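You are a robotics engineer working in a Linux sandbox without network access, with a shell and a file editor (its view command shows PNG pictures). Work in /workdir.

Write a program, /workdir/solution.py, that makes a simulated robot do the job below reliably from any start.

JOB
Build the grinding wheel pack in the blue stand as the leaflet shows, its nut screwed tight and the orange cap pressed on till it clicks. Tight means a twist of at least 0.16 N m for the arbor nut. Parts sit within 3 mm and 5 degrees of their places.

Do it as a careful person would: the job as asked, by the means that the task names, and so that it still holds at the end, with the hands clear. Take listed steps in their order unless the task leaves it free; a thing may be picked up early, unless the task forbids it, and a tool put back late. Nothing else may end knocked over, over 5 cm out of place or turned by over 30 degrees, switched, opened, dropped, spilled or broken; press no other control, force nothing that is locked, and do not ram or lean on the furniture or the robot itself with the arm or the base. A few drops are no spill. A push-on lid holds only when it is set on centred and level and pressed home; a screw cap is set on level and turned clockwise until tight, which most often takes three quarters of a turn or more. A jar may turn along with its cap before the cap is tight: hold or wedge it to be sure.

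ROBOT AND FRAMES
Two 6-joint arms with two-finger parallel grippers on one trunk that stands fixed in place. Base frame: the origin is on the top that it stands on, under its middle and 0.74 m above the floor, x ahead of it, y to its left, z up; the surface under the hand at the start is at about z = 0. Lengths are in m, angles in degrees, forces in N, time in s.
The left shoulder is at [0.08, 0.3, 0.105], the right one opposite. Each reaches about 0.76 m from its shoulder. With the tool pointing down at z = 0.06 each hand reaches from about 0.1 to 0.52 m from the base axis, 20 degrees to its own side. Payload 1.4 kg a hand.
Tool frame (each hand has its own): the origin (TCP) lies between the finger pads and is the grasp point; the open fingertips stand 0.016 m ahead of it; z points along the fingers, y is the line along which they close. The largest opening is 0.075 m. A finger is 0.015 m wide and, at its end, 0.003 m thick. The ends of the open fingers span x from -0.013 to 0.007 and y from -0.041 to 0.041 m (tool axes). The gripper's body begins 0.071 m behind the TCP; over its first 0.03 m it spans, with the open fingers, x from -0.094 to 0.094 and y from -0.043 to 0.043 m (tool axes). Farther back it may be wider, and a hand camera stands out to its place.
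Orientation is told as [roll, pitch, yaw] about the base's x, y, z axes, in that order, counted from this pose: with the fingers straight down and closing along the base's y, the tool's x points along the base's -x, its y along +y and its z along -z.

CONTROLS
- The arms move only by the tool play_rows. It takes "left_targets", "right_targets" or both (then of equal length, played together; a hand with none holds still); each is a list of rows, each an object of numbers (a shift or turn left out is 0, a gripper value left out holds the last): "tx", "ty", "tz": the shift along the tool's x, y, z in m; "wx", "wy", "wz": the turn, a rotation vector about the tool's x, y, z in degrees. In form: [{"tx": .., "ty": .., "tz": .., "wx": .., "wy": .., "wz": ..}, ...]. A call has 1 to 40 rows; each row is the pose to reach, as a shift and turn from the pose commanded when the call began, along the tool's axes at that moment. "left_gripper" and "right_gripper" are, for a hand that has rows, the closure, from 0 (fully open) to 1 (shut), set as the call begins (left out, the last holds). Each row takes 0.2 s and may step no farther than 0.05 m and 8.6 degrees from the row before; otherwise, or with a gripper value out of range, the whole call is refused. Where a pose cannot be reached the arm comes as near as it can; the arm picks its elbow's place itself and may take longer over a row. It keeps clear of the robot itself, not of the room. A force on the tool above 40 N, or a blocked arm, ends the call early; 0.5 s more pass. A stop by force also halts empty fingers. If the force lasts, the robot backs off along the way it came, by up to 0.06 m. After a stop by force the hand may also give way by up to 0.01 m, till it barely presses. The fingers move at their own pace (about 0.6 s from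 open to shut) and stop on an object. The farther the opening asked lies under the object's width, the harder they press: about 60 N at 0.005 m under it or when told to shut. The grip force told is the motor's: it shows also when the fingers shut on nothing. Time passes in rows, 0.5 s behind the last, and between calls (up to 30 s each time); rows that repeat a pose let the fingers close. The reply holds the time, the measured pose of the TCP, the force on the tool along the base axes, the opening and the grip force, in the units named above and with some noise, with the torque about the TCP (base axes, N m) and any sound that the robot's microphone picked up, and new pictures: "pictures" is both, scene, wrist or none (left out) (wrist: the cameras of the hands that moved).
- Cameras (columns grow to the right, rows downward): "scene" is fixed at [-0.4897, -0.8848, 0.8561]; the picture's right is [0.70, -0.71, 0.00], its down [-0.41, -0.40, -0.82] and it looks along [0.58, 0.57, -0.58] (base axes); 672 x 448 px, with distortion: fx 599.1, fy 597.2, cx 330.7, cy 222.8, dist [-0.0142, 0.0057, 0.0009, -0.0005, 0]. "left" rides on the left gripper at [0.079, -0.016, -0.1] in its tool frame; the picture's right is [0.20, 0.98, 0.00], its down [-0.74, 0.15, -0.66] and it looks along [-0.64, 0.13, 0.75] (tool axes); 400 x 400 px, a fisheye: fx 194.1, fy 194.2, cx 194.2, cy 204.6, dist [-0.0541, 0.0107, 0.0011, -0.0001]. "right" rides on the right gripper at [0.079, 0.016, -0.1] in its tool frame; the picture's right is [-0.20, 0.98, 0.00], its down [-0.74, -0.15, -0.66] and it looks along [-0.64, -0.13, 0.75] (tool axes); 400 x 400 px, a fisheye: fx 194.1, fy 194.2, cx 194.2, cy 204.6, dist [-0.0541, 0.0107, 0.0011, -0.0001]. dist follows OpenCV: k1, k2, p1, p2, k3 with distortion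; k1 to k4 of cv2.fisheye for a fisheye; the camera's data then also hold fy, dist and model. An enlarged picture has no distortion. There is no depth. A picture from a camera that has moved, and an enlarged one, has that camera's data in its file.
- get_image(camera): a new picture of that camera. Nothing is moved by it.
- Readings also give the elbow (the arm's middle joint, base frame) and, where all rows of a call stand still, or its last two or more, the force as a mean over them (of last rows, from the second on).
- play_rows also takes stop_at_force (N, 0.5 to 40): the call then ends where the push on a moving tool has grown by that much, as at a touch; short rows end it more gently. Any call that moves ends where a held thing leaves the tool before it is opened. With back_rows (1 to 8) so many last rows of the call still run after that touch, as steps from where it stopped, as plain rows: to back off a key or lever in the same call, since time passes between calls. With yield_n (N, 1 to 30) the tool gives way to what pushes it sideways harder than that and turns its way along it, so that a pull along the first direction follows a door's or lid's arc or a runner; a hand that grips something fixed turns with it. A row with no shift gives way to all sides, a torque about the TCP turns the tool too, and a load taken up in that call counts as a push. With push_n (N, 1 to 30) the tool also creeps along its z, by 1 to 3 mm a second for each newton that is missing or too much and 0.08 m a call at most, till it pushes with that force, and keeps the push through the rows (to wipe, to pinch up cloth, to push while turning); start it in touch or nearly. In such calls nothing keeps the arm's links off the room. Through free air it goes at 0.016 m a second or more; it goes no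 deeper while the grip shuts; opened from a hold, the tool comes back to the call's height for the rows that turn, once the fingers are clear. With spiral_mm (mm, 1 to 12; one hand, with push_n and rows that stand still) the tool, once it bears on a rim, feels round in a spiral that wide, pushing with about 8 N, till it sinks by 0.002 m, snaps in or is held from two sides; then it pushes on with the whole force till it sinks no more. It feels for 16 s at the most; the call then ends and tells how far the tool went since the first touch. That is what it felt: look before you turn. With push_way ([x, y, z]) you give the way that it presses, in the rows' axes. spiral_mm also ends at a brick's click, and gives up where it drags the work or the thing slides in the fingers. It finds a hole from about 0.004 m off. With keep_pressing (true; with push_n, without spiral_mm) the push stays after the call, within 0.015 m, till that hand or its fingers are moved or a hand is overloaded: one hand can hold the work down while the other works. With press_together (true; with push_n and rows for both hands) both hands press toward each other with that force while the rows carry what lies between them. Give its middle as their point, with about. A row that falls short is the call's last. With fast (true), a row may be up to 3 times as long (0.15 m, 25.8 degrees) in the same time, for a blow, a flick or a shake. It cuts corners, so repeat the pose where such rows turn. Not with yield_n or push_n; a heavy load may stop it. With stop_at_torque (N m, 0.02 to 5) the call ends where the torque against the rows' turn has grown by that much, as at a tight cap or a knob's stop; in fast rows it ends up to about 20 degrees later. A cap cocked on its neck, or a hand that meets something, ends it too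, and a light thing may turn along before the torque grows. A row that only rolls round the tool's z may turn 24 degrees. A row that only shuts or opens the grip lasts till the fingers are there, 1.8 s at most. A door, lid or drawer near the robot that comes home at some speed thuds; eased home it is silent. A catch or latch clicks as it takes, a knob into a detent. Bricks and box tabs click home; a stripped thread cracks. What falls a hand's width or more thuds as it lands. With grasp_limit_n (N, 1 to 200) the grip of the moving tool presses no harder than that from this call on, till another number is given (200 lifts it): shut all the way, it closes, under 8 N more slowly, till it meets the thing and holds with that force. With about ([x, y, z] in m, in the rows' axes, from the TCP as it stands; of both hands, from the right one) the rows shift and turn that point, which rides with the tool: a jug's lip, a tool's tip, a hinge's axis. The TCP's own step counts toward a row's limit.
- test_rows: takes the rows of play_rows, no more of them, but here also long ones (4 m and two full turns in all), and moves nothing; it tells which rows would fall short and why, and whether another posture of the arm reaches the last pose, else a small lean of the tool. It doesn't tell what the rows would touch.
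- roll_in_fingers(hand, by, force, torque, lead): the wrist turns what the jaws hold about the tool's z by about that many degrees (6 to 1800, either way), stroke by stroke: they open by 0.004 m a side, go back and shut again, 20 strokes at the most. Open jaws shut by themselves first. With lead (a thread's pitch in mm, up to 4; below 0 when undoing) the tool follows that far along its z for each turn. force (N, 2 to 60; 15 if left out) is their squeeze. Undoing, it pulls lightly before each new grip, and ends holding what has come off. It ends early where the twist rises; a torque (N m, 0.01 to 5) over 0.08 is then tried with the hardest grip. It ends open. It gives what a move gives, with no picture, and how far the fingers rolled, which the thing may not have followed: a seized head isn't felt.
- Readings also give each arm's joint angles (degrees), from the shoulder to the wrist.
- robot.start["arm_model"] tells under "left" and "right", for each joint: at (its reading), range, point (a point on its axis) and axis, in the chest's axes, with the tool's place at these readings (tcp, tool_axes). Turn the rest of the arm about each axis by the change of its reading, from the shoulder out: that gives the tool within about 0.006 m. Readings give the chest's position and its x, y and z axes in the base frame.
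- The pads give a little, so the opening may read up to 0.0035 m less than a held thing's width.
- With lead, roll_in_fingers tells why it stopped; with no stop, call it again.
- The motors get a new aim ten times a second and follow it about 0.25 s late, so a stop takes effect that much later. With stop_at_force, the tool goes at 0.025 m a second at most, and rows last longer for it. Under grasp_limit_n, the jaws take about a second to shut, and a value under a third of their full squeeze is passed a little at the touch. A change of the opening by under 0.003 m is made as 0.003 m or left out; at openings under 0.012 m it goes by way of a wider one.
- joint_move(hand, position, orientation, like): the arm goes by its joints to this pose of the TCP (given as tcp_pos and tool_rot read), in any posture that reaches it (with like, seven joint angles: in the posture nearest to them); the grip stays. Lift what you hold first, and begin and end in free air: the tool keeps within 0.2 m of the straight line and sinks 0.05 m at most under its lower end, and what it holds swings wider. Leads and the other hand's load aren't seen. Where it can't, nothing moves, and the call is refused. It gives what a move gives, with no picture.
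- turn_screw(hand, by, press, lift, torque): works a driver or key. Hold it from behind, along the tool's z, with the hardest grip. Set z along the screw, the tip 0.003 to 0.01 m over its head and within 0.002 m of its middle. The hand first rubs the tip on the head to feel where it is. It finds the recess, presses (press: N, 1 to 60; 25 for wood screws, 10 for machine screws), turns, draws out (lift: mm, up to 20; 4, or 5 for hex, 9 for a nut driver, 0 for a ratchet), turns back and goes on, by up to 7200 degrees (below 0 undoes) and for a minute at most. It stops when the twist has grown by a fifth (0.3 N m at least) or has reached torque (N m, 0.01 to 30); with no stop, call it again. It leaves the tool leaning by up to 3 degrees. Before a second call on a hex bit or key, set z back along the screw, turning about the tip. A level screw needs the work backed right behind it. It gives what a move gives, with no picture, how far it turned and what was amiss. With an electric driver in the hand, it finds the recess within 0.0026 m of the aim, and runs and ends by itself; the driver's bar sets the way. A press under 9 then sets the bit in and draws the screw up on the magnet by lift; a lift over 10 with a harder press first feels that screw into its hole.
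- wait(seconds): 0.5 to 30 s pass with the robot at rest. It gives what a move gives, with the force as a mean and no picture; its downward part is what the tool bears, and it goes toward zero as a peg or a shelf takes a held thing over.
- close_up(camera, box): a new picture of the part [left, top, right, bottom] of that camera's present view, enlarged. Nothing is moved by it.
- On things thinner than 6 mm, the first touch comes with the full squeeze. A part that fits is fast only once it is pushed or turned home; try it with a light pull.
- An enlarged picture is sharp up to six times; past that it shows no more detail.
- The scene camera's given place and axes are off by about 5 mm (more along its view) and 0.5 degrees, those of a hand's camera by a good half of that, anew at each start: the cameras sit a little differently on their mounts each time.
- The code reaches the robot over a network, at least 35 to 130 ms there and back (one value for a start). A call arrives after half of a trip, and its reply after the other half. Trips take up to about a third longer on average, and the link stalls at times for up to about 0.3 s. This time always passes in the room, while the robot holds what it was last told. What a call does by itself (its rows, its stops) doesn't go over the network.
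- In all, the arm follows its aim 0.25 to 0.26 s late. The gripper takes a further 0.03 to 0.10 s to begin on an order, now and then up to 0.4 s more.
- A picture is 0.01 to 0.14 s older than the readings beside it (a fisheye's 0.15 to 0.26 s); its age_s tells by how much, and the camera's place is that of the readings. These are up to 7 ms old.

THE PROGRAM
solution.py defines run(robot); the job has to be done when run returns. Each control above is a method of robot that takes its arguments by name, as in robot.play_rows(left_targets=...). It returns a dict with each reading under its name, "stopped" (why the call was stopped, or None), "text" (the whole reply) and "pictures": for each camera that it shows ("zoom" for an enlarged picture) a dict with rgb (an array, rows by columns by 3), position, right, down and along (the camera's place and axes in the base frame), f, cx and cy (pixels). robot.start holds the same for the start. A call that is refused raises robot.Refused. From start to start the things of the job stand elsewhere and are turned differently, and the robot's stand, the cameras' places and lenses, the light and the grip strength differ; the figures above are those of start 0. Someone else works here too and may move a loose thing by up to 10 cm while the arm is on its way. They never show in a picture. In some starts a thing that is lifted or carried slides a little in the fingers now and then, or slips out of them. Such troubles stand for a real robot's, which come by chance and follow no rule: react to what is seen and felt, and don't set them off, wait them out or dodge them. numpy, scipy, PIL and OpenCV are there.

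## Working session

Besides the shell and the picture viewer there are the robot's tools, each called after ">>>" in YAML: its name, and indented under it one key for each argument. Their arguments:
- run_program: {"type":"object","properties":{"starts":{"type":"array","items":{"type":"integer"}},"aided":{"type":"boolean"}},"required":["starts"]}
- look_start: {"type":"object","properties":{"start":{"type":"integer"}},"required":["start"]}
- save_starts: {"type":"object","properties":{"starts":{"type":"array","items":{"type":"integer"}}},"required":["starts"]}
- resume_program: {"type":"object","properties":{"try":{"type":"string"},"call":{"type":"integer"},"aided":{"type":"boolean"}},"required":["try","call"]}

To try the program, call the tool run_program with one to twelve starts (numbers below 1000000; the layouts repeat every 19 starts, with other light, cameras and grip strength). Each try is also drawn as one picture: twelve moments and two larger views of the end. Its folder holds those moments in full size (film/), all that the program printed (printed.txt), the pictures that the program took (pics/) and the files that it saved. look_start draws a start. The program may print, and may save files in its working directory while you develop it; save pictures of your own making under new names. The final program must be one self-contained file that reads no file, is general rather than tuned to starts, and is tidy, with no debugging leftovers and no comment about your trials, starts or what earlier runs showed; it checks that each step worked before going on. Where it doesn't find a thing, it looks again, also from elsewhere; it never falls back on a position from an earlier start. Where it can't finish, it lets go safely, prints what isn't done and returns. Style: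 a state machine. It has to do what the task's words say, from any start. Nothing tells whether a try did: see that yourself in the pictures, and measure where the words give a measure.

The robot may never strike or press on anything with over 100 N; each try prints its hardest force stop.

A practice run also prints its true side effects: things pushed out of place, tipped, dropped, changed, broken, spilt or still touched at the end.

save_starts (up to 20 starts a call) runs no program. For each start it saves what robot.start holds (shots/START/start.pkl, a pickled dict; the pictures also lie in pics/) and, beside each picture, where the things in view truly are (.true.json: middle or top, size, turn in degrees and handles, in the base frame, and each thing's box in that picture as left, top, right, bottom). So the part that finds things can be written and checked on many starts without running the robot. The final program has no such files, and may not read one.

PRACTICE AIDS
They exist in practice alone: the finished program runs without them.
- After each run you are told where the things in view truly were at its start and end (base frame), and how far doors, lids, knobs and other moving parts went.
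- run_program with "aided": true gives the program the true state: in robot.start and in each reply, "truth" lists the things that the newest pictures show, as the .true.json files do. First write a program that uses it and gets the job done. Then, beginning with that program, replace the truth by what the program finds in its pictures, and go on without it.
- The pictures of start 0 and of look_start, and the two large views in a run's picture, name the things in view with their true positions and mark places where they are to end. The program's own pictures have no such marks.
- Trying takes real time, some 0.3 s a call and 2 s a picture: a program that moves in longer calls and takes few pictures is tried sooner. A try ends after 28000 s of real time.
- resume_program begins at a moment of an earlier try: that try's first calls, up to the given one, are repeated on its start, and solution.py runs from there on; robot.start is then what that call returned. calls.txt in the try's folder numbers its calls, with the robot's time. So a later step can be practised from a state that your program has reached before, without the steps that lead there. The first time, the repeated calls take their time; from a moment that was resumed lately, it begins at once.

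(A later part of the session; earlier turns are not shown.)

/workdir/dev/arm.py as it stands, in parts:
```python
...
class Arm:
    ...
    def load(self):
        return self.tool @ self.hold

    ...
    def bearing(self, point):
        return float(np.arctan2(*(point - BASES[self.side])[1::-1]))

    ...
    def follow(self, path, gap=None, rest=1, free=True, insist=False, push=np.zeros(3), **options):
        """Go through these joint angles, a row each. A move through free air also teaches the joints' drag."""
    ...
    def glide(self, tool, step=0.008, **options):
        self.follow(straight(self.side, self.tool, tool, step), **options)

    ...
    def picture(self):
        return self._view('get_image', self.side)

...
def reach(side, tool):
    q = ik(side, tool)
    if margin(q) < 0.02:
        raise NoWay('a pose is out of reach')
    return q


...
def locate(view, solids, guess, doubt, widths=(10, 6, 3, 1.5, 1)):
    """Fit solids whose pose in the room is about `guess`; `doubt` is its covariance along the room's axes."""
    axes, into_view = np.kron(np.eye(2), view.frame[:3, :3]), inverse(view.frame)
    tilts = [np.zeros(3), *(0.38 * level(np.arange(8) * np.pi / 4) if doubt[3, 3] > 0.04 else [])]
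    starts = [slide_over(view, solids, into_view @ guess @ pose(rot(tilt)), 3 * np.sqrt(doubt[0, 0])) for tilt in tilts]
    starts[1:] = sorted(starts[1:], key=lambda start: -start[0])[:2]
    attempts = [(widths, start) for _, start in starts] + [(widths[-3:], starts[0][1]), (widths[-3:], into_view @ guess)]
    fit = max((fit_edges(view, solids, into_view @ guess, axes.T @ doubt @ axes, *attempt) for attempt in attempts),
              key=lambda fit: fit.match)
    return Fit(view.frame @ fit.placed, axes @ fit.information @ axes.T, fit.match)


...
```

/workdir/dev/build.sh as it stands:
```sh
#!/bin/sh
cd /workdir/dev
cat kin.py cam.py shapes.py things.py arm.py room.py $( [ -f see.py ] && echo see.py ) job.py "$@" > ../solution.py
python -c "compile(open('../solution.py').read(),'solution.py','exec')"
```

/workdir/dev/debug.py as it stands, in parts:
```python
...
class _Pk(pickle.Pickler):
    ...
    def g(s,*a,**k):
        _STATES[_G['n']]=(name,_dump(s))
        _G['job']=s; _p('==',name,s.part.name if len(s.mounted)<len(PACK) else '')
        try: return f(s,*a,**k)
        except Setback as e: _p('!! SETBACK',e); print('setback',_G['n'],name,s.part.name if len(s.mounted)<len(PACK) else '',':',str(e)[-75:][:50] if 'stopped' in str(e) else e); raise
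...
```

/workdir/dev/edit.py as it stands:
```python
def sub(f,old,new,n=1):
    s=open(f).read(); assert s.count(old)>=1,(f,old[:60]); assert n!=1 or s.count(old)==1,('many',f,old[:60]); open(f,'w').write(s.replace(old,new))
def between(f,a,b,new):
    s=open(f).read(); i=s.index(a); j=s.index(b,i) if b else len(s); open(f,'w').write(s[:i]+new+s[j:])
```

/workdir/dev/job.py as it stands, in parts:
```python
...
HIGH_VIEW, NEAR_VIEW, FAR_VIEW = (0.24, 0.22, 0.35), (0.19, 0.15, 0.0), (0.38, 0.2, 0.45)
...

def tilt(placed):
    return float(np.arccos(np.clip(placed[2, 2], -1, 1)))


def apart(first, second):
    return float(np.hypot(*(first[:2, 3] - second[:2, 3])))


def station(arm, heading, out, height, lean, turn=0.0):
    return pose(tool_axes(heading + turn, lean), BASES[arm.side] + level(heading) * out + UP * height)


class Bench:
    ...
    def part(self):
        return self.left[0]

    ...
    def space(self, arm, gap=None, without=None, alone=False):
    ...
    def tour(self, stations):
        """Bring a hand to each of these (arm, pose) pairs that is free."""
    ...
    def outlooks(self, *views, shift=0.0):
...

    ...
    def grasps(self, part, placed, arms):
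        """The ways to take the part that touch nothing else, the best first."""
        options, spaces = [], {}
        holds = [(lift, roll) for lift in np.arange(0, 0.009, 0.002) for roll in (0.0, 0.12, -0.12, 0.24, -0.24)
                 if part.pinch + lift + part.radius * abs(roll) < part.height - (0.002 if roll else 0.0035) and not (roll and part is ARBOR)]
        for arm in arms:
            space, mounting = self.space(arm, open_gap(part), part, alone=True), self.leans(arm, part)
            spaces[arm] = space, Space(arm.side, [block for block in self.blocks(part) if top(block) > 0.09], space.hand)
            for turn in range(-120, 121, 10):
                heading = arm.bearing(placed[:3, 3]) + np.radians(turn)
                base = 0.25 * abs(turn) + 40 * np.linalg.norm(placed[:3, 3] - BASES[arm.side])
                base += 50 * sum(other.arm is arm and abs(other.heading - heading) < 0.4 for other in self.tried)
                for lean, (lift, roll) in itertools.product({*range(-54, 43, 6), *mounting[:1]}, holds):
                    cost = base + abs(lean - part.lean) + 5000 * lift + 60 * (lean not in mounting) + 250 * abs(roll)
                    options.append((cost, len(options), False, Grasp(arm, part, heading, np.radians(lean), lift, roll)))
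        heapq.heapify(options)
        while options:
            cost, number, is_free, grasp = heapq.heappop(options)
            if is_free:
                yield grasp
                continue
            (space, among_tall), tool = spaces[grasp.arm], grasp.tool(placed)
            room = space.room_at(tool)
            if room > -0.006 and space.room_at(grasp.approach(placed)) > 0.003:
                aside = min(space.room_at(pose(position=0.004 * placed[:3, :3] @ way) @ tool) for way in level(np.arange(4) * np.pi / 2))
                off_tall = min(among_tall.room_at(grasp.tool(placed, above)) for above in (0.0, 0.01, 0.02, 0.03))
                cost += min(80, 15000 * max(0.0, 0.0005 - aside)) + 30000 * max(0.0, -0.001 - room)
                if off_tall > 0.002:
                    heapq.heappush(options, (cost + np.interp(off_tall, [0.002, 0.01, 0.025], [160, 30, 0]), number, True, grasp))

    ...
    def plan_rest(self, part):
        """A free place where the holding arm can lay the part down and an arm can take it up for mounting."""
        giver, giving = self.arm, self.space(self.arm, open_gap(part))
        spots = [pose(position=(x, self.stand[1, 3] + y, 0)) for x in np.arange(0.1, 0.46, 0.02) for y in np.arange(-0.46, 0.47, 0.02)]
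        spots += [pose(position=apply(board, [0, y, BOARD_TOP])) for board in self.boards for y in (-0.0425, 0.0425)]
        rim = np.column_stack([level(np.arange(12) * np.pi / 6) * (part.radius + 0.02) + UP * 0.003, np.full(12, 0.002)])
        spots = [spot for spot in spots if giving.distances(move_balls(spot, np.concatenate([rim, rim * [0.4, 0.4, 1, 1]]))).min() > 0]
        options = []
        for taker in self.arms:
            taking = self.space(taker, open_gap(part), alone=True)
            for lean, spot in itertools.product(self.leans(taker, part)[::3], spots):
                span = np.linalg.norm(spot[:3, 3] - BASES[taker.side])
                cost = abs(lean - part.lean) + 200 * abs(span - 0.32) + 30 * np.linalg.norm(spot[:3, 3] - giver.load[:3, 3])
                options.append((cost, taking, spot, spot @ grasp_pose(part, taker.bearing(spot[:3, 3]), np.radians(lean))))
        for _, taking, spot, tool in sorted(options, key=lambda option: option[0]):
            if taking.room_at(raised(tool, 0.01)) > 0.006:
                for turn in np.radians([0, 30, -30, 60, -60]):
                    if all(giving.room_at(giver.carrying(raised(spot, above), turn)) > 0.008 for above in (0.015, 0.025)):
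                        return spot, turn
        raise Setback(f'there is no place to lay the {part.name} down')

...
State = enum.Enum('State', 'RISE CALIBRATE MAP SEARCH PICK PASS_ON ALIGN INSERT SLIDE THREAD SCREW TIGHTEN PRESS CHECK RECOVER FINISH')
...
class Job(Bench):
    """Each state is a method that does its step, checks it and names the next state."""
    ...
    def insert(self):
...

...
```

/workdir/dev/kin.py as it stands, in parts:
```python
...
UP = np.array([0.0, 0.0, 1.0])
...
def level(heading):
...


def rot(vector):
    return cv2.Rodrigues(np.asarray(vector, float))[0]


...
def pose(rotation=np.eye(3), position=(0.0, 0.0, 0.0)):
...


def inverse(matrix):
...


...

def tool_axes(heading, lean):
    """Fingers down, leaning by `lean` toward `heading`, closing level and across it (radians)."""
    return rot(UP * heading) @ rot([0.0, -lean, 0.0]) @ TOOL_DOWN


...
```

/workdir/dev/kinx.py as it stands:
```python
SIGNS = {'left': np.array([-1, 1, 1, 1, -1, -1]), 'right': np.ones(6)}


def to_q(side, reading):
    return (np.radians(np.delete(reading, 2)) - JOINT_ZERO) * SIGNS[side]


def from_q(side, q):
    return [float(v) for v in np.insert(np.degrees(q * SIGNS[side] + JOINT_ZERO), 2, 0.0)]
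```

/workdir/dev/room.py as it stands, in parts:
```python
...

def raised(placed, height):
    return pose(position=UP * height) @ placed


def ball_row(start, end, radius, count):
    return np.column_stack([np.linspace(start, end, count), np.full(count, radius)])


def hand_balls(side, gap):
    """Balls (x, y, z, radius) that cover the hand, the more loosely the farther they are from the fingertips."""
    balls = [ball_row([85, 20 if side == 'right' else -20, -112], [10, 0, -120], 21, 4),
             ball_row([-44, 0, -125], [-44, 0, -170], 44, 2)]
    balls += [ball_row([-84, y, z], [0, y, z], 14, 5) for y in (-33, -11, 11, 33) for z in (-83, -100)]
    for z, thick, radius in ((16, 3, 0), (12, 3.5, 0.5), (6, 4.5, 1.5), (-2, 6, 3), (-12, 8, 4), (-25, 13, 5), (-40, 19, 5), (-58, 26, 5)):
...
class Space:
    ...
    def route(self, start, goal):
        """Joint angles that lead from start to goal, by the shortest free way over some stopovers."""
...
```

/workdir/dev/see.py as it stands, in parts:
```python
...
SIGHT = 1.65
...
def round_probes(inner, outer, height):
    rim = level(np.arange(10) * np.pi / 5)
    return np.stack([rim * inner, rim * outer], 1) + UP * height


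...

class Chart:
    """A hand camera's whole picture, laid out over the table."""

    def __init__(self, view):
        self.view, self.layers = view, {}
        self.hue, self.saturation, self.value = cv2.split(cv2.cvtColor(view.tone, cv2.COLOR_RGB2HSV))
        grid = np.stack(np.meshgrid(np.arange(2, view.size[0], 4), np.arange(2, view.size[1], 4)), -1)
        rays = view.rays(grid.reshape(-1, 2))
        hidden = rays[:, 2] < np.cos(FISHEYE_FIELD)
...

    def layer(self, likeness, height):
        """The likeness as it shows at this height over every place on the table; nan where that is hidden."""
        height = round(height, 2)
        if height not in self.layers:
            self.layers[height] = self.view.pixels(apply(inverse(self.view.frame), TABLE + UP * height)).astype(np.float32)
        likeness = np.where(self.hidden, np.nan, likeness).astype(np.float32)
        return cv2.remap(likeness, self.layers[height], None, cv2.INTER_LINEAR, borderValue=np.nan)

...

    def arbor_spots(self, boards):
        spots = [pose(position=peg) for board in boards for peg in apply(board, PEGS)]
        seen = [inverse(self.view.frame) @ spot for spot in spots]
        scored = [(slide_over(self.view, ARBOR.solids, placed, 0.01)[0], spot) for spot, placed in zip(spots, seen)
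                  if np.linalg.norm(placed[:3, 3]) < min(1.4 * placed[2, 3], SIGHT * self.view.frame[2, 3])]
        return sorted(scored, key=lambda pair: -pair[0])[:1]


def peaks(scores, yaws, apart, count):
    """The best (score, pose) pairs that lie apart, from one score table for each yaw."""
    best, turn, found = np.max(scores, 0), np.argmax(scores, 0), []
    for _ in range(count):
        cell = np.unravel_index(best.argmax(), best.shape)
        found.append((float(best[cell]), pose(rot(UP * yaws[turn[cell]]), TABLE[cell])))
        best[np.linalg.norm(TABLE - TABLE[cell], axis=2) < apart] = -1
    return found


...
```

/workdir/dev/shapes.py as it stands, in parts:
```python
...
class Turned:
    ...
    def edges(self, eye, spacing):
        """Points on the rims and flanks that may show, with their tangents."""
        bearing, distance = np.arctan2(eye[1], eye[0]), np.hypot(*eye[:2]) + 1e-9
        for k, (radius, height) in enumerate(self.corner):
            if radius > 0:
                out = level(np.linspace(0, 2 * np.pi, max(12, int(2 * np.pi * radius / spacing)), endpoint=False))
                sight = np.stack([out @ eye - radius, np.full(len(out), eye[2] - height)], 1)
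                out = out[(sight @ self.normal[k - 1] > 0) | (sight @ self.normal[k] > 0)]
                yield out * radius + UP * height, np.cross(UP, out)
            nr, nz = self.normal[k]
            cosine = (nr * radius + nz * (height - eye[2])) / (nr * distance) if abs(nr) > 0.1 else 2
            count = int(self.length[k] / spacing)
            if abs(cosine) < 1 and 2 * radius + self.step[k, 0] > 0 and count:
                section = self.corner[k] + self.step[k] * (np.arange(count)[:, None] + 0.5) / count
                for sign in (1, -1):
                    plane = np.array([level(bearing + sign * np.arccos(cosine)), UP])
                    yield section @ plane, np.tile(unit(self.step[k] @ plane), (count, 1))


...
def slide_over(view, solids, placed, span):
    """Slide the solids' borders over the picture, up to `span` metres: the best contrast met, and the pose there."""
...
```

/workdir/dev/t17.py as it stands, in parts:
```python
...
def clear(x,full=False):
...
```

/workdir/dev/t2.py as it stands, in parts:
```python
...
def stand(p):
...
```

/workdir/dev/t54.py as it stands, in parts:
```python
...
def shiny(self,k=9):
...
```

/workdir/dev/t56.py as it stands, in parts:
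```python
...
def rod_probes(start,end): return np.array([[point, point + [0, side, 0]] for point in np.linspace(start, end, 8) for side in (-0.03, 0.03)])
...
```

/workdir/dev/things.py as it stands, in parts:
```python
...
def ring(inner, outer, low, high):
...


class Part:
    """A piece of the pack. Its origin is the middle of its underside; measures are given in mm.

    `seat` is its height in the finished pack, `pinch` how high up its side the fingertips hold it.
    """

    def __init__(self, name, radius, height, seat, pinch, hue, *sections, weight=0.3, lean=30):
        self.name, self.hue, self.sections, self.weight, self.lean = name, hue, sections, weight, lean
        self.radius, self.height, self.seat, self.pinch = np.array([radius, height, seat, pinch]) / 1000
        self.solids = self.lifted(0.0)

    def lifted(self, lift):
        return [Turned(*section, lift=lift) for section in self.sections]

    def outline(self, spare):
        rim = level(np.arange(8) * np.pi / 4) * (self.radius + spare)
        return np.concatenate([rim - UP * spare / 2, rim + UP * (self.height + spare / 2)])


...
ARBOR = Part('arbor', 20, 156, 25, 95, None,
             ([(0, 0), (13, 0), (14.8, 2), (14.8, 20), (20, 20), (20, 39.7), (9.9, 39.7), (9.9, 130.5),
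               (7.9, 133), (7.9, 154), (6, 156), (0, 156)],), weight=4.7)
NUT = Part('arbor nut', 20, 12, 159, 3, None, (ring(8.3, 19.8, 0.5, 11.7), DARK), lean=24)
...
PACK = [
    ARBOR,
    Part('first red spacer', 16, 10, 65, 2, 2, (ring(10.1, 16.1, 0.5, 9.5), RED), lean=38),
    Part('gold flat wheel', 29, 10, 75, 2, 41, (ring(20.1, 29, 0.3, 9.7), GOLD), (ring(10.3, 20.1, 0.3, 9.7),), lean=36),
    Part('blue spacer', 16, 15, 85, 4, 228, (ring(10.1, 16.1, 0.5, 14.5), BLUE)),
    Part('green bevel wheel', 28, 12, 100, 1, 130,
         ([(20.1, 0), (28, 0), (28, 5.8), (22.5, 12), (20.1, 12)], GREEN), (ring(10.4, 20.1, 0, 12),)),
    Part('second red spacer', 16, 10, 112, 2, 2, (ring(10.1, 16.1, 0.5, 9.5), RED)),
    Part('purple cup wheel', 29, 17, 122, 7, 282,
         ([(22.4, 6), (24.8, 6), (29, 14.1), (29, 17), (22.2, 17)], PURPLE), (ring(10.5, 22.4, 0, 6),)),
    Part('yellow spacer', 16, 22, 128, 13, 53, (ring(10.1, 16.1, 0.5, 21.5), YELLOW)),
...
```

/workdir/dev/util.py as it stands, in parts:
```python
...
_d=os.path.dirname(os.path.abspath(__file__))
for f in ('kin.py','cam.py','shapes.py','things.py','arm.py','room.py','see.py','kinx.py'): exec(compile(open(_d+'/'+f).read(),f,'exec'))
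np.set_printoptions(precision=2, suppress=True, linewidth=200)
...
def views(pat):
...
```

```bash
cd /workdir; for d in runs/043*; do echo $d; cat $d/printed.txt | cut -c1-260; done; grep -n "left the\|slip" runs/043_start2/log.txt | cut -c1-250; grep -l "leaves\|left the tool\|no longer" runs/0[34]*/log.txt | head -30; cat sb.sh
```

```text
runs/043_start1
drop after 1 of 13
at [ 352.7 -279.4   52.2]
[{'name': 'grinding arbor', 'centre': [0.398, -0.159, 0.024], 'size': [0.04, 0.04, 0.156], 'yaw': 4.0, 'tilt': 96, 'foot_top_z': [-0.012, 0.06]}]
Not done (too many attempts): arbor, first red spacer, gold flat wheel, blue spacer, green bevel wheel, second red spacer, purple cup wheel, yellow spacer, brass washer, arbor nut, orange cap
calls 124 cpu 51
runs/043_start12
drop after 1 of 12
at [ 351.1 -270.2   50.8]
[{'name': 'grinding arbor', 'centre': [0.326, -0.162, 0.024], 'size': [0.04, 0.04, 0.156], 'yaw': 173.0, 'tilt': 96, 'foot_top_z': [-0.008, 0.056]}]
Not done (too many attempts): arbor, first red spacer, gold flat wheel, blue spacer, green bevel wheel, second red spacer, purple cup wheel, yellow spacer, brass washer, arbor nut, orange cap
calls 121 cpu 47
runs/043_start14
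drop after 0 of 16
at [ 301.5 -448.4   53.4]
[{'name': 'grinding arbor', 'centre': [0.336, -0.403, 0.091], 'size': [0.04, 0.04, 0.156], 'yaw': -74.0, 'tilt': 20, 'foot_top_z': [0.009, 0.174]}]
Not done (too many attempts): arbor, first red spacer, gold flat wheel, blue spacer, green bevel wheel, second red spacer, purple cup wheel, yellow spacer, brass washer, arbor nut, orange cap
calls 119 cpu 47
runs/043_start18
drop after 1 of 12
at [ 356.5 -173.2   51.5]
[{'name': 'grinding arbor', 'centre': [0.361, -0.052, 0.025], 'size': [0.04, 0.04, 0.156], 'yaw': 24.0, 'tilt': 94, 'foot_top_z': [-0.003, 0.054]}]
Not done (too many attempts): arbor, first red spacer, gold flat wheel, blue spacer, green bevel wheel, second red spacer, purple cup wheel, yellow spacer, brass washer, arbor nut, orange cap
calls 125 cpu 48
runs/043_start2
setback 123 pick arbor : ): the held thing left the tool; the commanded pos
drop after 0 of 15
at [ 361.7 -189.8   49. ]
[{'name': 'grinding arbor', 'centre': [0.36, -0.198, 0.087], 'size': [0.04, 0.04, 0.156], 'yaw': -80.0, 'tilt': 0, 'foot_top_z': [0.009, 0.165]}]
Not done (stopped in row 7 (right hand): the held thing left the tool; the commanded pose is now the measured one): arbor, first red spacer, gold flat wheel, blue spacer, green bevel wheel, second red spacer, purple cup wheel, yellow spacer, brass washer, arbo
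calls 163 cpu 58
runs/043_start4
drop after 4 of 15
at [ 369.  -382.6   75.6]
[{'name': 'grinding arbor', 'centre': [0.42, -0.296, 0.021], 'size': [0.04, 0.04, 0.156], 'yaw': 125.0, 'tilt': 100, 'foot_top_z': [-0.02, 0.062]}]
Not done (too many attempts): arbor, first red spacer, gold flat wheel, blue spacer, green bevel wheel, second red spacer, purple cup wheel, yellow spacer, brass washer, arbor nut, orange cap
calls 142 cpu 58
runs/043_start6
drop after 3 of 17
at [ 299.  -372.9   66. ]
[{'name': 'grinding arbor', 'centre': [0.3, -0.377, 0.086], 'size': [0.04, 0.04, 0.156], 'yaw': -77.0, 'tilt': 0, 'foot_top_z': [0.008, 0.164]}]
Not done (too many attempts): arbor, first red spacer, gold flat wheel, blue spacer, green bevel wheel, second red spacer, purple cup wheel, yellow spacer, brass washer, arbor nut, orange cap
calls 145 cpu 55
runs/043_start9
drop after 2 of 13
at [ 369.3 -329.4   56.7]
[{'name': 'grinding arbor', 'centre': [0.364, -0.328, 0.086], 'size': [0.04, 0.04, 0.156], 'yaw': -76.0, 'tilt': 0, 'foot_top_z': [0.008, 0.164]}]
Not done (too many attempts): arbor, first red spacer, gold flat wheel, blue spacer, green bevel wheel, second red spacer, purple cup wheel, yellow spacer, brass washer, arbor nut, orange cap
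calls 124 cpu 48
225:[121 224s]    TEXT play_rows ['stopped in row 7 (right hand): the held thing left the tool; the commanded pose is now the measured one']
226:[123 226s] !! SETBACK stopped in row 7 (right hand): the held thing left the tool; the commanded pose is now the measured one
runs/034_start5/log.txt
runs/037_start13/log.txt
runs/039_start32/log.txt
runs/039_start34/log.txt
runs/039_start39/log.txt
runs/041_start52/log.txt
runs/041_start57/log.txt
runs/042_start61/log.txt
runs/042_start65/log.txt
runs/043_start2/log.txt
#!/bin/sh
# setbacks with context
for d in runs/$1; do echo "### $d"; grep -v "    move\|   note" $d/log.txt | grep -B${2:-3} "!! SETBACK" | cut -c1-${3:-210}; done
```

```bash
cd /workdir/dev; cat > x8.py <<'EOF'

_SK=[ARBOR]
Bench.left=property(lambda s:[p for p in PACK if p not in _SK] or PACK[-1:])
_se=Job.search
def _search(s):
    if ARBOR not in s.last_seen:
        _SK.clear(); _se(s); _SK.append(ARBOR); return State.PICK
    return _se(s)
Job.search=_search
def _align(s):
    arm=s.arm; g=np.random.default_rng(int(s.robot.start['pictures']['left']['rgb'].sum())+len(_SK))
    path=s.space(arm).route(arm.q,reach(arm.side,station(arm,arm.bearing(s.stand[:3,3]),.35,.22,.5)))
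    k=int(g.integers(0,7))
    if k: arm.follow(path[:k])
    print(s.part.name[:8],'%.0f'%(arm.load[2,3]*1000),end='; '); arm.part=None
    arm.follow(path[k:k+2] or path[-1:],gap=.075); arm.glide(raised(arm.tool,.02),.02)
    _SK.append(s.part)
    if len(_SK)<len(PACK): return State.PICK
    V=[]
    for a in s.tour(s.outlooks(HIGH_VIEW)):
        v=a.picture(); V.append(dict(d={k:x for k,x in v.__dict__.items() if k not in('rgb','tone','covers')},png=cv2.imencode('.png',v.rgb)[1],gap=a.gap,mount=a.mount,side=a.side,tag='chart'))
    pickle.dump((V,_G['truth']),open('views.pkl','wb')); print([(t['name'],t['tilt']) for l in _G['truth'].values() for t in l if t['tilt']>8])
    return State.FINISH
Job.align=_align
EOF
./build.sh debug.py x8.py
```

```text
(no output)
```

>>> run_program:
  starts: [1,3,5,7,8,10]
  aided: true

```text
start 1: the program ran to its end; ended at 477 s after 272 calls; force stops 0; side effects: none; picture: runs/044_start1/film.png
truly, at the start (base frame, m): arbor stand middle [0.31, 0.021, 0.023], turned -92.0 degrees; grinding arbor middle [0.363, -0.295, 0.087], turned -90.0 degrees; red spacer middle [0.262, -0.328, 0.013], turned 22.0 degrees; gold flat wheel middle [0.339, 0.155, 0.013], turned -30.0 degrees; blue spacer middle [0.098, -0.132, 0.008], turned 111.0 degrees; green bevel wheel middle [0.372, 0.346, 0.014], turned -91.0 degrees; red spacer middle [0.459, -0.251, 0.005], turned -8.0 degrees; purple cup wheel middle [0.182, 0.302, 0.009], turned 165.0 degrees; yellow spacer middle [0.2, -0.123, 0.011], turned -24.0 degrees; brass washer middle [0.432, 0.134, 0.008], turned 0.0 degrees; arbor nut middle [0.512, 0.312, 0.006], turned -141.0 degrees; thread cap middle [0.164, -0.011, 0.008], turned 136.0 degrees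; wheel board middle [0.328, 0.262, 0.007], turned -91.0 degrees; spacer board middle [0.32, -0.21, 0.015], turned -90.0 degrees; duster middle [0.286, 0.542, 0.023], its own corners [[0.331, 0.58, 0.001], [0.387, 0.484, 0.002], [0.283, 0.556, 0.058], [0.262, 0.645, 0.001]], 23% lying open; leaflet middle [0.566, 0.049, 0.133], turned -91.0 degrees
truly, at the end (base frame, m): arbor stand middle [0.31, 0.021, 0.023], turned -92.0 degrees; grinding arbor middle [0.363, -0.295, 0.087], turned -90.0 degrees; red spacer middle [0.261, -0.303, 0.016], turned 30.0 degrees; gold flat wheel middle [0.317, 0.102, 0.019], turned 5.0 degrees; blue spacer middle [0.112, -0.11, 0.008], turned 113.0 degrees; green bevel wheel middle [0.386, 0.297, 0.014], turned -100.0 degrees; red spacer middle [0.445, -0.174, 0.005], turned 6.0 degrees; purple cup wheel middle [0.194, 0.283, 0.009], turned 161.0 degrees; yellow spacer middle [0.216, -0.109, 0.011], turned -22.0 degrees; brass washer middle [0.388, 0.077, 0.018], turned -35.0 degrees; arbor nut middle [0.448, 0.264, 0.006], turned 163.0 degrees; thread cap middle [0.181, -0.001, 0.008], turned 134.0 degrees; duster middle [0.286, 0.542, 0.023], its own corners [[0.331, 0.58, 0.001], [0.387, 0.484, 0.002], [0.283, 0.556, 0.058], [0.262, 0.645, 0.001]], 23% lying open; spacer board middle [0.32, -0.21, 0.015], turned -90.0 degrees; wheel board middle [0.328, 0.262, 0.007], turned -91.0 degrees
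first re 37; gold fla 137; blue spa 53; green be 55; second r 64; purple c 40; yellow s 37; brass wa 106; arbor nu 103; orange c 53; Traceback (most recent call last):
  File "solution.py", line 1755, in run
    try: _run(_Robot(robot))
         ~~~~^^^^^^^^^^^^^^^
  File "solution.py", line 1664, in run
    Job(robot).work(State.RISE)
    ~~~~~~~~~~~~~~~^^^^^^^^^^^^
  File "solution.py", line 1657, in work
    state = getattr(self, state.name.lower())()
  File "solution.py", line 1795, in _align
    pickle.dump((V,_G['truth']),open('views.pkl','wb')); print([(t['name'],t['tilt']) for l in _G['truth'].values() for t in l if t['tilt']>8])
                                                                                                                                  ~^^^^^^^^
KeyError: 'tilt'

calls 272 cpu 72

start 3: the program ran to its end; ended at 1014 s after 514 calls; force stops 0; side effects: none; picture: runs/044_start3/film.png
truly, at the start (base frame, m): arbor stand middle [0.266, 0.132, 0.023], turned -90.0 degrees; grinding arbor middle [0.363, -0.195, 0.087], turned -90.0 degrees; red spacer middle [0.241, -0.14, 0.013], turned 16.0 degrees; gold flat wheel middle [0.254, 0.256, 0.013], turned 78.0 degrees; blue spacer middle [0.404, 0.06, 0.008], turned -7.0 degrees; green bevel wheel middle [0.363, 0.455, 0.014], turned -90.0 degrees; red spacer middle [0.415, -0.121, 0.01], turned 169.0 degrees; purple cup wheel middle [0.171, 0.345, 0.009], turned -14.0 degrees; yellow spacer middle [0.454, -0.186, 0.011], turned 42.0 degrees; brass washer middle [0.4, 0.379, 0.012], turned -17.0 degrees; arbor nut middle [0.457, 0.463, 0.006], turned 55.0 degrees; thread cap middle [0.071, -0.126, 0.008], turned 157.0 degrees; wheel board middle [0.32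, 0.37, 0.007], turned -90.0 degrees; spacer board middle [0.32, -0.11, 0.015], turned -90.0 degrees; leaflet middle [0.578, 0.103, 0.133], turned -96.0 degrees; duster middle [0.286, 0.642, 0.023], its own corners [[0.331, 0.68, 0.001], [0.387, 0.584, 0.002], [0.283, 0.656, 0.058], [0.262, 0.745, 0.001]], 23% lying open
truly, at the end (base frame, m): arbor stand middle [0.266, 0.132, 0.023], turned -90.0 degrees; grinding arbor middle [0.363, -0.195, 0.087], turned -90.0 degrees; red spacer middle [0.226, 0.007, 0.016], turned 89.0 degrees; gold flat wheel middle [0.251, 0.258, 0.013], turned 77.0 degrees; blue spacer middle [0.424, 0.14, 0.008], turned 15.0 degrees; green bevel wheel middle [0.388, 0.394, 0.021], turned -105.0 degrees; red spacer middle [0.422, -0.102, 0.009], turned -166.0 degrees; purple cup wheel middle [0.192, 0.343, 0.009], turned -29.0 degrees; yellow spacer middle [0.463, -0.194, 0.016], turned 27.0 degrees; brass washer middle [0.4, 0.379, 0.012], turned -17.0 degrees; arbor nut middle [0.457, 0.463, 0.006], turned 55.0 degrees; thread cap middle [0.071, -0.126, 0.008], turned 157.0 degrees; wheel board middle [0.32, 0.37, 0.007], turned -90.0 degrees; duster middle [0.286, 0.642, 0.023], its own corners [[0.331, 0.68, 0.001], [0.387, 0.584, 0.002], [0.283, 0.656, 0.058], [0.262, 0.745, 0.001]], 23% lying open; spacer board middle [0.32, -0.11, 0.015], turned -90.0 degrees
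first re 155; gold fla 34; setback 129 pick blue spacer : the blue spacer is not where it was expected
blue spa 48; green be 59; second r 46; purple c 41; yellow s 23; setback 222 pick brass washer : the brass washer is not where it was expected
Not done (the brass washer was not found): brass washer, arbor nut, orange cap
calls 514 cpu 149

start 5: the program ran to its end; ended at 475 s after 274 calls; force stops 0; side effects: none; picture: runs/044_start5/film.png
truly, at the start (base frame, m): arbor stand middle [0.29, 0.13, 0.023], turned -90.0 degrees; grinding arbor middle [0.363, -0.195, 0.087], turned -90.0 degrees; red spacer middle [0.251, -0.176, 0.013], turned 111.0 degrees; gold flat wheel middle [0.237, 0.328, 0.013], turned -71.0 degrees; blue spacer middle [0.367, 0.028, 0.013], turned 98.0 degrees; green bevel wheel middle [0.362, 0.455, 0.014], turned -90.0 degrees; red spacer middle [0.515, -0.13, 0.005], turned -150.0 degrees; purple cup wheel middle [0.372, 0.255, 0.017], turned -62.0 degrees; yellow spacer middle [0.07, -0.114, 0.011], turned -91.0 degrees; brass washer middle [0.346, 0.335, 0.012], turned 152.0 degrees; arbor nut middle [0.241, 0.463, 0.014], turned 104.0 degrees; thread cap middle [0.284, -0.248, 0.012], turned -76.0 degrees; wheel board middle [0.32, 0.37, 0.007], turned -90.0 degrees; leaflet middle [0.551, 0.145, 0.133], turned -88.0 degrees; spacer board middle [0.32, -0.11, 0.015], turned -90.0 degrees; duster middle [0.286, 0.642, 0.023], its own corners [[0.331, 0.68, 0.001], [0.387, 0.584, 0.002], [0.283, 0.656, 0.058], [0.262, 0.745, 0.001]], 23% lying open
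truly, at the end (base frame, m): arbor stand middle [0.29, 0.13, 0.023], turned -90.0 degrees; grinding arbor middle [0.363, -0.195, 0.087], turned -90.0 degrees; red spacer middle [0.251, -0.151, 0.013], turned 120.0 degrees; gold flat wheel middle [0.246, 0.315, 0.013], turned -76.0 degrees; blue spacer middle [0.366, 0.04, 0.008], turned 108.0 degrees; green bevel wheel middle [0.404, 0.355, 0.014], turned -102.0 degrees; red spacer middle [0.439, -0.165, 0.005], turned -173.0 degrees; purple cup wheel middle [0.371, 0.255, 0.017], turned -62.0 degrees; yellow spacer middle [0.13, -0.106, 0.011], turned -75.0 degrees; brass washer middle [0.376, 0.238, 0.029], turned 157.0 degrees; arbor nut middle [0.267, 0.44, 0.017], turned 94.0 degrees; thread cap middle [0.254, -0.2, 0.016], turned -72.0 degrees; duster middle [0.286, 0.642, 0.023], its own corners [[0.331, 0.68, 0.001], [0.387, 0.584, 0.002], [0.283, 0.656, 0.058], [0.262, 0.745, 0.001]], 23% lying open; spacer board middle [0.32, -0.11, 0.015], turned -90.0 degrees; wheel board middle [0.32, 0.37, 0.007], turned -90.0 degrees
first re 58; gold fla 50; blue spa 35; green be 74; second r 103; purple c 32; yellow s 58; brass wa 108; arbor nu 51; orange c 54; Traceback (most recent call last):
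  File "solution.py", line 1755, in run
    try: _run(_Robot(robot))
         ~~~~^^^^^^^^^^^^^^^
  File "solution.py", line 1664, in run
    Job(robot).work(State.RISE)
    ~~~~~~~~~~~~~~~^^^^^^^^^^^^
  File "solution.py", line 1657, in work
    state = getattr(self, state.name.lower())()
  File "solution.py", line 1795, in _align
    pickle.dump((V,_G['truth']),open('views.pkl','wb')); print([(t['name'],t['tilt']) for l in _G['truth'].values() for t in l if t['tilt']>8])
                                                                                                                                  ~^^^^^^^^
KeyError: 'tilt'

calls 274 cpu 61

start 7: the program ran to its end; ended at 503 s after 312 calls; force stops 0; side effects: none; picture: runs/044_start7/film.png
truly, at the start (base frame, m): arbor stand middle [0.28, 0.025, 0.023], turned -82.0 degrees; grinding arbor middle [0.363, -0.295, 0.087], turned -90.0 degrees; gold flat wheel middle [0.152, 0.2, 0.005], turned 3.0 degrees; blue spacer middle [0.407, -0.172, 0.016], turned 88.0 degrees; green bevel wheel middle [0.336, 0.351, 0.014], turned -83.0 degrees; red spacer middle [0.282, -0.403, 0.005], turned -23.0 degrees; purple cup wheel middle [0.524, 0.406, 0.009], turned -15.0 degrees; yellow spacer middle [0.305, -0.347, 0.017], turned -39.0 degrees; brass washer middle [0.445, 0.332, 0.004], turned -46.0 degrees; arbor nut middle [0.152, 0.399, 0.006], turned 112.0 degrees; thread cap middle [0.07, -0.154, 0.008], turned 145.0 degrees; wheel board middle [0.304, 0.262, 0.007], turned -83.0 degrees; spacer board middle [0.32, -0.21, 0.015], turned -90.0 degrees; duster middle [0.286, 0.542, 0.023], its own corners [[0.331, 0.58, 0.001], [0.387, 0.484, 0.002], [0.283, 0.556, 0.058], [0.262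, 0.645, 0.001]], 23% lying open; leaflet middle [0.582, 0.05, 0.133], turned -90.0 degrees
truly, at the end (base frame, m): arbor stand middle [0.28, 0.025, 0.023], turned -82.0 degrees; grinding arbor middle [0.363, -0.295, 0.087], turned -90.0 degrees; red spacer middle [0.256, -0.074, 0.011], turned -40.0 degrees; gold flat wheel middle [0.154, 0.201, 0.005], turned 4.0 degrees; blue spacer middle [0.389, -0.13, 0.016], turned 95.0 degrees; green bevel wheel middle [0.365, 0.262, 0.017], turned -106.0 degrees; red spacer middle [0.337, -0.372, 0.016], turned 75.0 degrees; purple cup wheel middle [0.504, 0.368, 0.009], turned -21.0 degrees; yellow spacer middle [0.304, -0.39, 0.011], turned -61.0 degrees; brass washer middle [0.464, 0.128, 0.004], turned -144.0 degrees; arbor nut middle [0.176, 0.39, 0.006], turned 111.0 degrees; thread cap middle [0.155, -0.119, 0.008], turned 157.0 degrees; duster middle [0.286, 0.542, 0.023], its own corners [[0.331, 0.58, 0.001], [0.387, 0.484, 0.002], [0.283, 0.556, 0.058], [0.262, 0.645, 0.001]], 23% lying open; spacer board middle [0.32, -0.21, 0.015], turned -90.0 degrees; wheel board middle [0.304, 0.262, 0.007], turned -83.0 degrees
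first re 125; gold fla 30; blue spa 57; green be 81; second r 112; purple c 33; yellow s 44; brass wa 96; arbor nu 47; orange c 46; Traceback (most recent call last):
  File "solution.py", line 1755, in run
    try: _run(_Robot(robot))
         ~~~~^^^^^^^^^^^^^^^
  File "solution.py", line 1664, in run
    Job(robot).work(State.RISE)
    ~~~~~~~~~~~~~~~^^^^^^^^^^^^
  File "solution.py", line 1657, in work
    state = getattr(self, state.name.lower())()
  File "solution.py", line 1795, in _align
    pickle.dump((V,_G['truth']),open('views.pkl','wb')); print([(t['name'],t['tilt']) for l in _G['truth'].values() for t in l if t['tilt']>8])
                                                                                                                                  ~^^^^^^^^
KeyError: 'tilt'

calls 312 cpu 74

start 8: the program ran to its end; ended at 476 s after 292 calls; force stops 0; side effects: none; picture: runs/044_start8/film.png
truly, at the start (base frame, m): arbor stand middle [0.298, -0.071, 0.023], turned -74.0 degrees; grinding arbor middle [0.363, -0.395, 0.087], turned -90.0 degrees; red spacer middle [0.306, -0.439, 0.013], turned -94.0 degrees; gold flat wheel middle [0.064, 0.154, 0.005], turned 35.0 degrees; blue spacer middle [0.363, -0.334, 0.016], turned -8.0 degrees; green bevel wheel middle [0.365, 0.257, 0.014], turned -89.0 degrees; red spacer middle [0.47, -0.391, 0.005], turned 129.0 degrees; purple cup wheel middle [0.146, -0.007, 0.009], turned -56.0 degrees; yellow spacer middle [0.204, -0.296, 0.011], turned 180.0 degrees; brass washer middle [0.366, 0.172, 0.012], turned -89.0 degrees; arbor nut middle [0.371, 0.097, 0.014], turned -66.0 degrees; thread cap middle [0.143, -0.434, 0.008], turned -48.0 degrees; spacer board middle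 [0.32, -0.31, 0.015], turned -90.0 degrees; wheel board middle [0.324, 0.171, 0.007], turned -89.0 degrees; duster middle [0.286, 0.442, 0.023], its own corners [[0.331, 0.48, 0.001], [0.387, 0.384, 0.002], [0.283, 0.456, 0.058], [0.262, 0.545, 0.001]], 23% lying open; leaflet middle [0.539, -0.074, 0.133], turned -89.0 degrees
truly, at the end (base frame, m): arbor stand middle [0.298, -0.071, 0.023], turned -74.0 degrees; grinding arbor middle [0.363, -0.395, 0.087], turned -90.0 degrees; red spacer middle [0.306, -0.449, 0.01], turned -94.0 degrees; gold flat wheel middle [0.092, 0.146, 0.005], turned 27.0 degrees; blue spacer middle [0.369, -0.308, 0.016], turned 1.0 degrees; green bevel wheel middle [0.363, 0.257, 0.014], turned -88.0 degrees; red spacer middle [0.463, -0.394, 0.005], turned 131.0 degrees; purple cup wheel middle [0.242, -0.003, 0.022], turned -71.0 degrees; yellow spacer middle [0.217, -0.246, 0.011], turned -172.0 degrees; brass washer middle [0.33, 0.104, 0.012], turned -93.0 degrees; arbor nut middle [0.339, -0.007, 0.026], turned -63.0 degrees; thread cap middle [0.156, -0.433, 0.008], turned -43.0 degrees; duster middle [0.286, 0.442, 0.023], its own corners [[0.331, 0.48, 0.001], [0.387, 0.384, 0.002], [0.283, 0.456, 0.058], [0.262, 0.545, 0.001]], 23% lying open; wheel board middle [0.324, 0.171, 0.007], turned -89.0 degrees; spacer board middle [0.32, -0.31, 0.015], turned -90.0 degrees; leaflet middle [0.539, -0.074, 0.133], turned -89.0 degrees
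first re 47; setback 116 pick gold flat wheel : ): the held thing left the tool; the commanded pos
gold fla 42; blue spa 48; green be 31; second r 23; purple c 121; yellow s 60; brass wa 88; arbor nu 150; orange c 35; Traceback (most recent call last):
  File "solution.py", line 1755, in run
    try: _run(_Robot(robot))
         ~~~~^^^^^^^^^^^^^^^
  File "solution.py", line 1664, in run
    Job(robot).work(State.RISE)
    ~~~~~~~~~~~~~~~^^^^^^^^^^^^
  File "solution.py", line 1657, in work
    state = getattr(self, state.name.lower())()
  File "solution.py", line 1795, in _align
    pickle.dump((V,_G['truth']),open('views.pkl','wb')); print([(t['name'],t['tilt']) for l in _G['truth'].values() for t in l if t['tilt']>8])
                                                                                                                                  ~^^^^^^^^
KeyError: 'tilt'

calls 292 cpu 75

start 10: the program ran to its end; ended at 468 s after 261 calls; force stops 0; side effects: none; picture: runs/044_start10/film.png
truly, at the start (base frame, m): arbor stand middle [0.319, -0.179, 0.023], turned -94.0 degrees; grinding arbor middle [0.362, -0.495, 0.087], turned -90.0 degrees; red spacer middle [0.457, -0.529, 0.005], turned -178.0 degrees; gold flat wheel middle [0.216, 0.002, 0.013], turned 110.0 degrees; blue spacer middle [0.225, -0.629, 0.008], turned 13.0 degrees; green bevel wheel middle [0.348, 0.127, 0.014], turned -93.0 degrees; red spacer middle [0.122, -0.508, 0.005], turned -77.0 degrees; purple cup wheel middle [0.21, 0.086, 0.015], turned 168.0 degrees; yellow spacer middle [0.359, -0.348, 0.019], turned -32.0 degrees; brass washer middle [0.394, 0.027, 0.01], turned -123.0 degrees; arbor nut middle [0.368, -0.043, 0.014], turned 175.0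 degrees; thread cap middle [0.234, -0.424, 0.016], turned -92.0 degrees; duster middle [0.286, 0.342, 0.023], its own corners [[0.331, 0.38, 0.001], [0.387, 0.284, 0.002], [0.283, 0.356, 0.058], [0.262, 0.445, 0.001]], 23% lying open; spacer board middle [0.32, -0.41, 0.015], turned -90.0 degrees; leaflet middle [0.569, -0.166, 0.133], turned -93.0 degrees; wheel board middle [0.301, 0.044, 0.007], turned -93.0 degrees
truly, at the end (base frame, m): arbor stand middle [0.319, -0.179, 0.023], turned -94.0 degrees; grinding arbor middle [0.363, -0.495, 0.087], turned -90.0 degrees; red spacer middle [0.459, -0.475, 0.005], turned -166.0 degrees; gold flat wheel middle [0.238, -0.007, 0.013], turned 107.0 degrees; blue spacer middle [0.217, -0.614, 0.008], turned 13.0 degrees; green bevel wheel middle [0.369, 0.083, 0.014], turned -94.0 degrees; red spacer middle [0.157, -0.429, 0.005], turned -72.0 degrees; purple cup wheel middle [0.325, 0.008, 0.017], turned 139.0 degrees; yellow spacer middle [0.398, -0.264, 0.011], turned -12.0 degrees; brass washer middle [0.408, -0.022, 0.004], turned -113.0 degrees; arbor nut middle [0.379, -0.073, 0.014], turned 152.0 degrees; thread cap middle [0.315, -0.382, 0.016], turned -66.0 degrees; duster middle [0.286, 0.342, 0.023], its own corners [[0.331, 0.38, 0.001], [0.387, 0.284, 0.002], [0.283, 0.356, 0.058], [0.262, 0.445, 0.001]], 23% lying open; wheel board middle [0.301, 0.045, 0.007], turned -93.0 degrees; spacer board middle [0.32, -0.41, 0.015], turned -90.0 degrees; leaflet middle [0.569, -0.166, 0.133], turned -93.0 degrees
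setback 85 pick first red spacer : the first red spacer is not where it was expected
first re 31; gold fla 52; blue spa 28; green be 62; second r 36; purple c 111; yellow s 109; brass wa 96; arbor nu 74; orange c 88; Traceback (most recent call last):
  File "solution.py", line 1755, in run
    try: _run(_Robot(robot))
         ~~~~^^^^^^^^^^^^^^^
  File "solution.py", line 1664, in run
    Job(robot).work(State.RISE)
    ~~~~~~~~~~~~~~~^^^^^^^^^^^^
  File "solution.py", line 1657, in work
    state = getattr(self, state.name.lower())()
  File "solution.py", line 1795, in _align
    pickle.dump((V,_G['truth']),open('views.pkl','wb')); print([(t['name'],t['tilt']) for l in _G['truth'].values() for t in l if t['tilt']>8])
                                                                                                                                  ~^^^^^^^^
KeyError: 'tilt'

calls 261 cpu 70
```

```bash
cd /workdir/dev; cat > /tmp/q.py <<'EOF'
import sys; sys.path.insert(0,'/workdir/dev')
from util import *
for d in sorted(glob.glob('/workdir/runs/044*/views.pkl')):
    V,T=pickle.load(open(d,'rb')); print(d[-22:],[(t['name'],t['tilt']) for l in T.values() for t in l if t.get('tilt',0)>8])
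EOF
python /tmp/q.py
```

```text
s/044_start1/views.pkl [('gold flat wheel', 31), ('red spacer', 11), ('brass washer', 57)]
/044_start10/views.pkl []
s/044_start5/views.pkl [('arbor nut', 9)]
s/044_start7/views.pkl [('brass washer', 180), ('red spacer', 24), ('red spacer', 90)]
s/044_start8/views.pkl [('red spacer', 20), ('purple cup wheel', 45)]
```

```bash
cd /workdir/dev; mkdir -p bak44; cp kin.py cam.py shapes.py things.py arm.py room.py see.py job.py debug.py bak44/; cat edit.py; cat > /tmp/e.py <<'EOF'
import sys; sys.path.insert(0,'/workdir/dev')
from edit import *
sub('things.py',"""    `seat` is its height in the finished pack, `pinch` how high up its side the fingertips hold it.
    \"\"\"

    def __init__(self, name, radius, height, seat, pinch, hue, *sections, weight=0.3, lean=30):""",
"""    `seat` is its height in the finished pack, `pinch` how high up its side the fingertips hold it.
    A part whose two faces differ has a `waist`, where it is held when it has toppled.
    \"\"\"

    def __init__(self, name, radius, height, seat, pinch, hue, *sections, weight=0.3, lean=30, waist=None):""")
sub('things.py',"""        self.solids = self.lifted(0.0)
""","""        self.is_reversible, self.waist = waist is None, (waist or height / 2) / 1000
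        self.solids = self.lifted(0.0)
""")
sub('things.py',"weight=4.7)","weight=4.7, waist=70)")
sub('things.py',"(ring(10.4, 20.1, 0, 12),))","(ring(10.4, 20.1, 0, 12),), waist=3)")
sub('things.py',"(ring(10.5, 22.4, 0, 6),))","(ring(10.5, 22.4, 0, 6),), waist=14.5)")
sub('arm.py',"""    tilts = [np.zeros(3), *(0.38 * level(np.arange(8) * np.pi / 4) if doubt[3, 3] > 0.04 else [])]
""","""    slopes = np.arange(0.38, 1.3 * np.sqrt(doubt[3, 3]), 0.38)
    tilts = [np.zeros(3), *(slope * way for slope in slopes for way in compass(4 + int(12 * np.sin(slope))))]
""")
sub('arm.py',"[:2]\n    attempts","[:1 + len(slopes)]\n    attempts")
sub('kin.py',"""def rot(vector):""","""def compass(count):
    return level(np.arange(count) * 2 * np.pi / count)


def rot(vector):""")
sub('things.py',"level(np.arange(8) * np.pi / 4)","compass(8)")
sub('room.py',"level(np.arange(8) * np.pi / 4)","compass(8)")
sub('see.py',"level(np.arange(10) * np.pi / 5)","compass(10)")
sub('job.py',"level(np.arange(12) * np.pi / 6)","compass(12)")
sub('job.py',"0.004 * placed[:3, :3] @ way) @ tool) for way in level(np.arange(4) * np.pi / 2))","0.004 * axes @ way) @ tool) for way in compass(4))")
sub('shapes.py',"level(np.linspace(0, 2 * np.pi, max(12, int(2 * np.pi * radius / spacing)), endpoint=False))","compass(max(12, int(2 * np.pi * radius / spacing)))")
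sub('job.py',"""def tilt(placed):
    return float(np.arccos(np.clip(placed[2, 2], -1, 1)))


def apart(first, second):
    return float(np.hypot(*(first[:2, 3] - second[:2, 3])))


""","")
sub('room.py',"""def raised(placed, height):
    return pose(position=UP * height) @ placed


""","")
sub('kin.py',"""def tool_axes(""","""def raised(placed, height):
    return pose(position=UP * height) @ placed


def tilt(placed):
    return float(np.arccos(np.clip(placed[2, 2], -1, 1)))


def apart(first, second):
    return float(np.hypot(*(first[:2, 3] - second[:2, 3])))


def tool_axes(""")
# --- seeing
sub('see.py',"""class Chart:""","""def rod_probes(start, end):
    return np.array([[point, point + [0, side, 0]] for point in np.linspace(start, end, 8) for side in (-0.03, 0.03)])


class Chart:""")
sub('see.py',"""    def layer(self""","""    def shiny(self):
        tone, disc = np.log(self.value + 30), cv2.getStructuringElement(cv2.MORPH_ELLIPSE, (15, 15))
        streaks = cv2.morphologyEx(tone, cv2.MORPH_CLOSE, disc) - cv2.morphologyEx(tone, cv2.MORPH_OPEN, disc)
        return cv2.GaussianBlur(streaks * (self.saturation < 0.3), (0, 0), 2)

    def layer(self""")
between('see.py',"    def arbor_spots","def peaks(","""    def arbor_spots(self, spots):
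        \"\"\"Of the places where the arbor may be, the likeliest upright one and the likeliest lying ones in view.\"\"\"
        seen = [inverse(self.view.frame) @ spot for spot in spots]
        scored = [(slide_over(self.view, ARBOR.solids, placed, 0.01 + 0.01 * tilt(spot))[0], spot) for spot, placed in zip(spots, seen)
                  if np.linalg.norm(placed[:3, 3]) < min(1.4 * placed[2, 3], SIGHT * self.view.frame[2, 3])]
        return sorted(scored, key=lambda pair: -pair[0])[:1]


""")
EOF
python /tmp/e.py; grep -n "def peaks" -A3 see.py
```

```text
def sub(f,old,new,n=1):
    s=open(f).read(); assert s.count(old)>=1,(f,old[:60]); assert n!=1 or s.count(old)==1,('many',f,old[:60]); open(f,'w').write(s.replace(old,new))
def between(f,a,b,new):
    s=open(f).read(); i=s.index(a); j=s.index(b,i) if b else len(s); open(f,'w').write(s[:i]+new+s[j:])
92:def peaks(scores, yaws, apart, count):
93-    """The best (score, pose) pairs that lie apart, from one score table for each yaw."""
94-    best, turn, found = np.max(scores, 0), np.argmax(scores, 0), []
95-    for _ in range(count):
```

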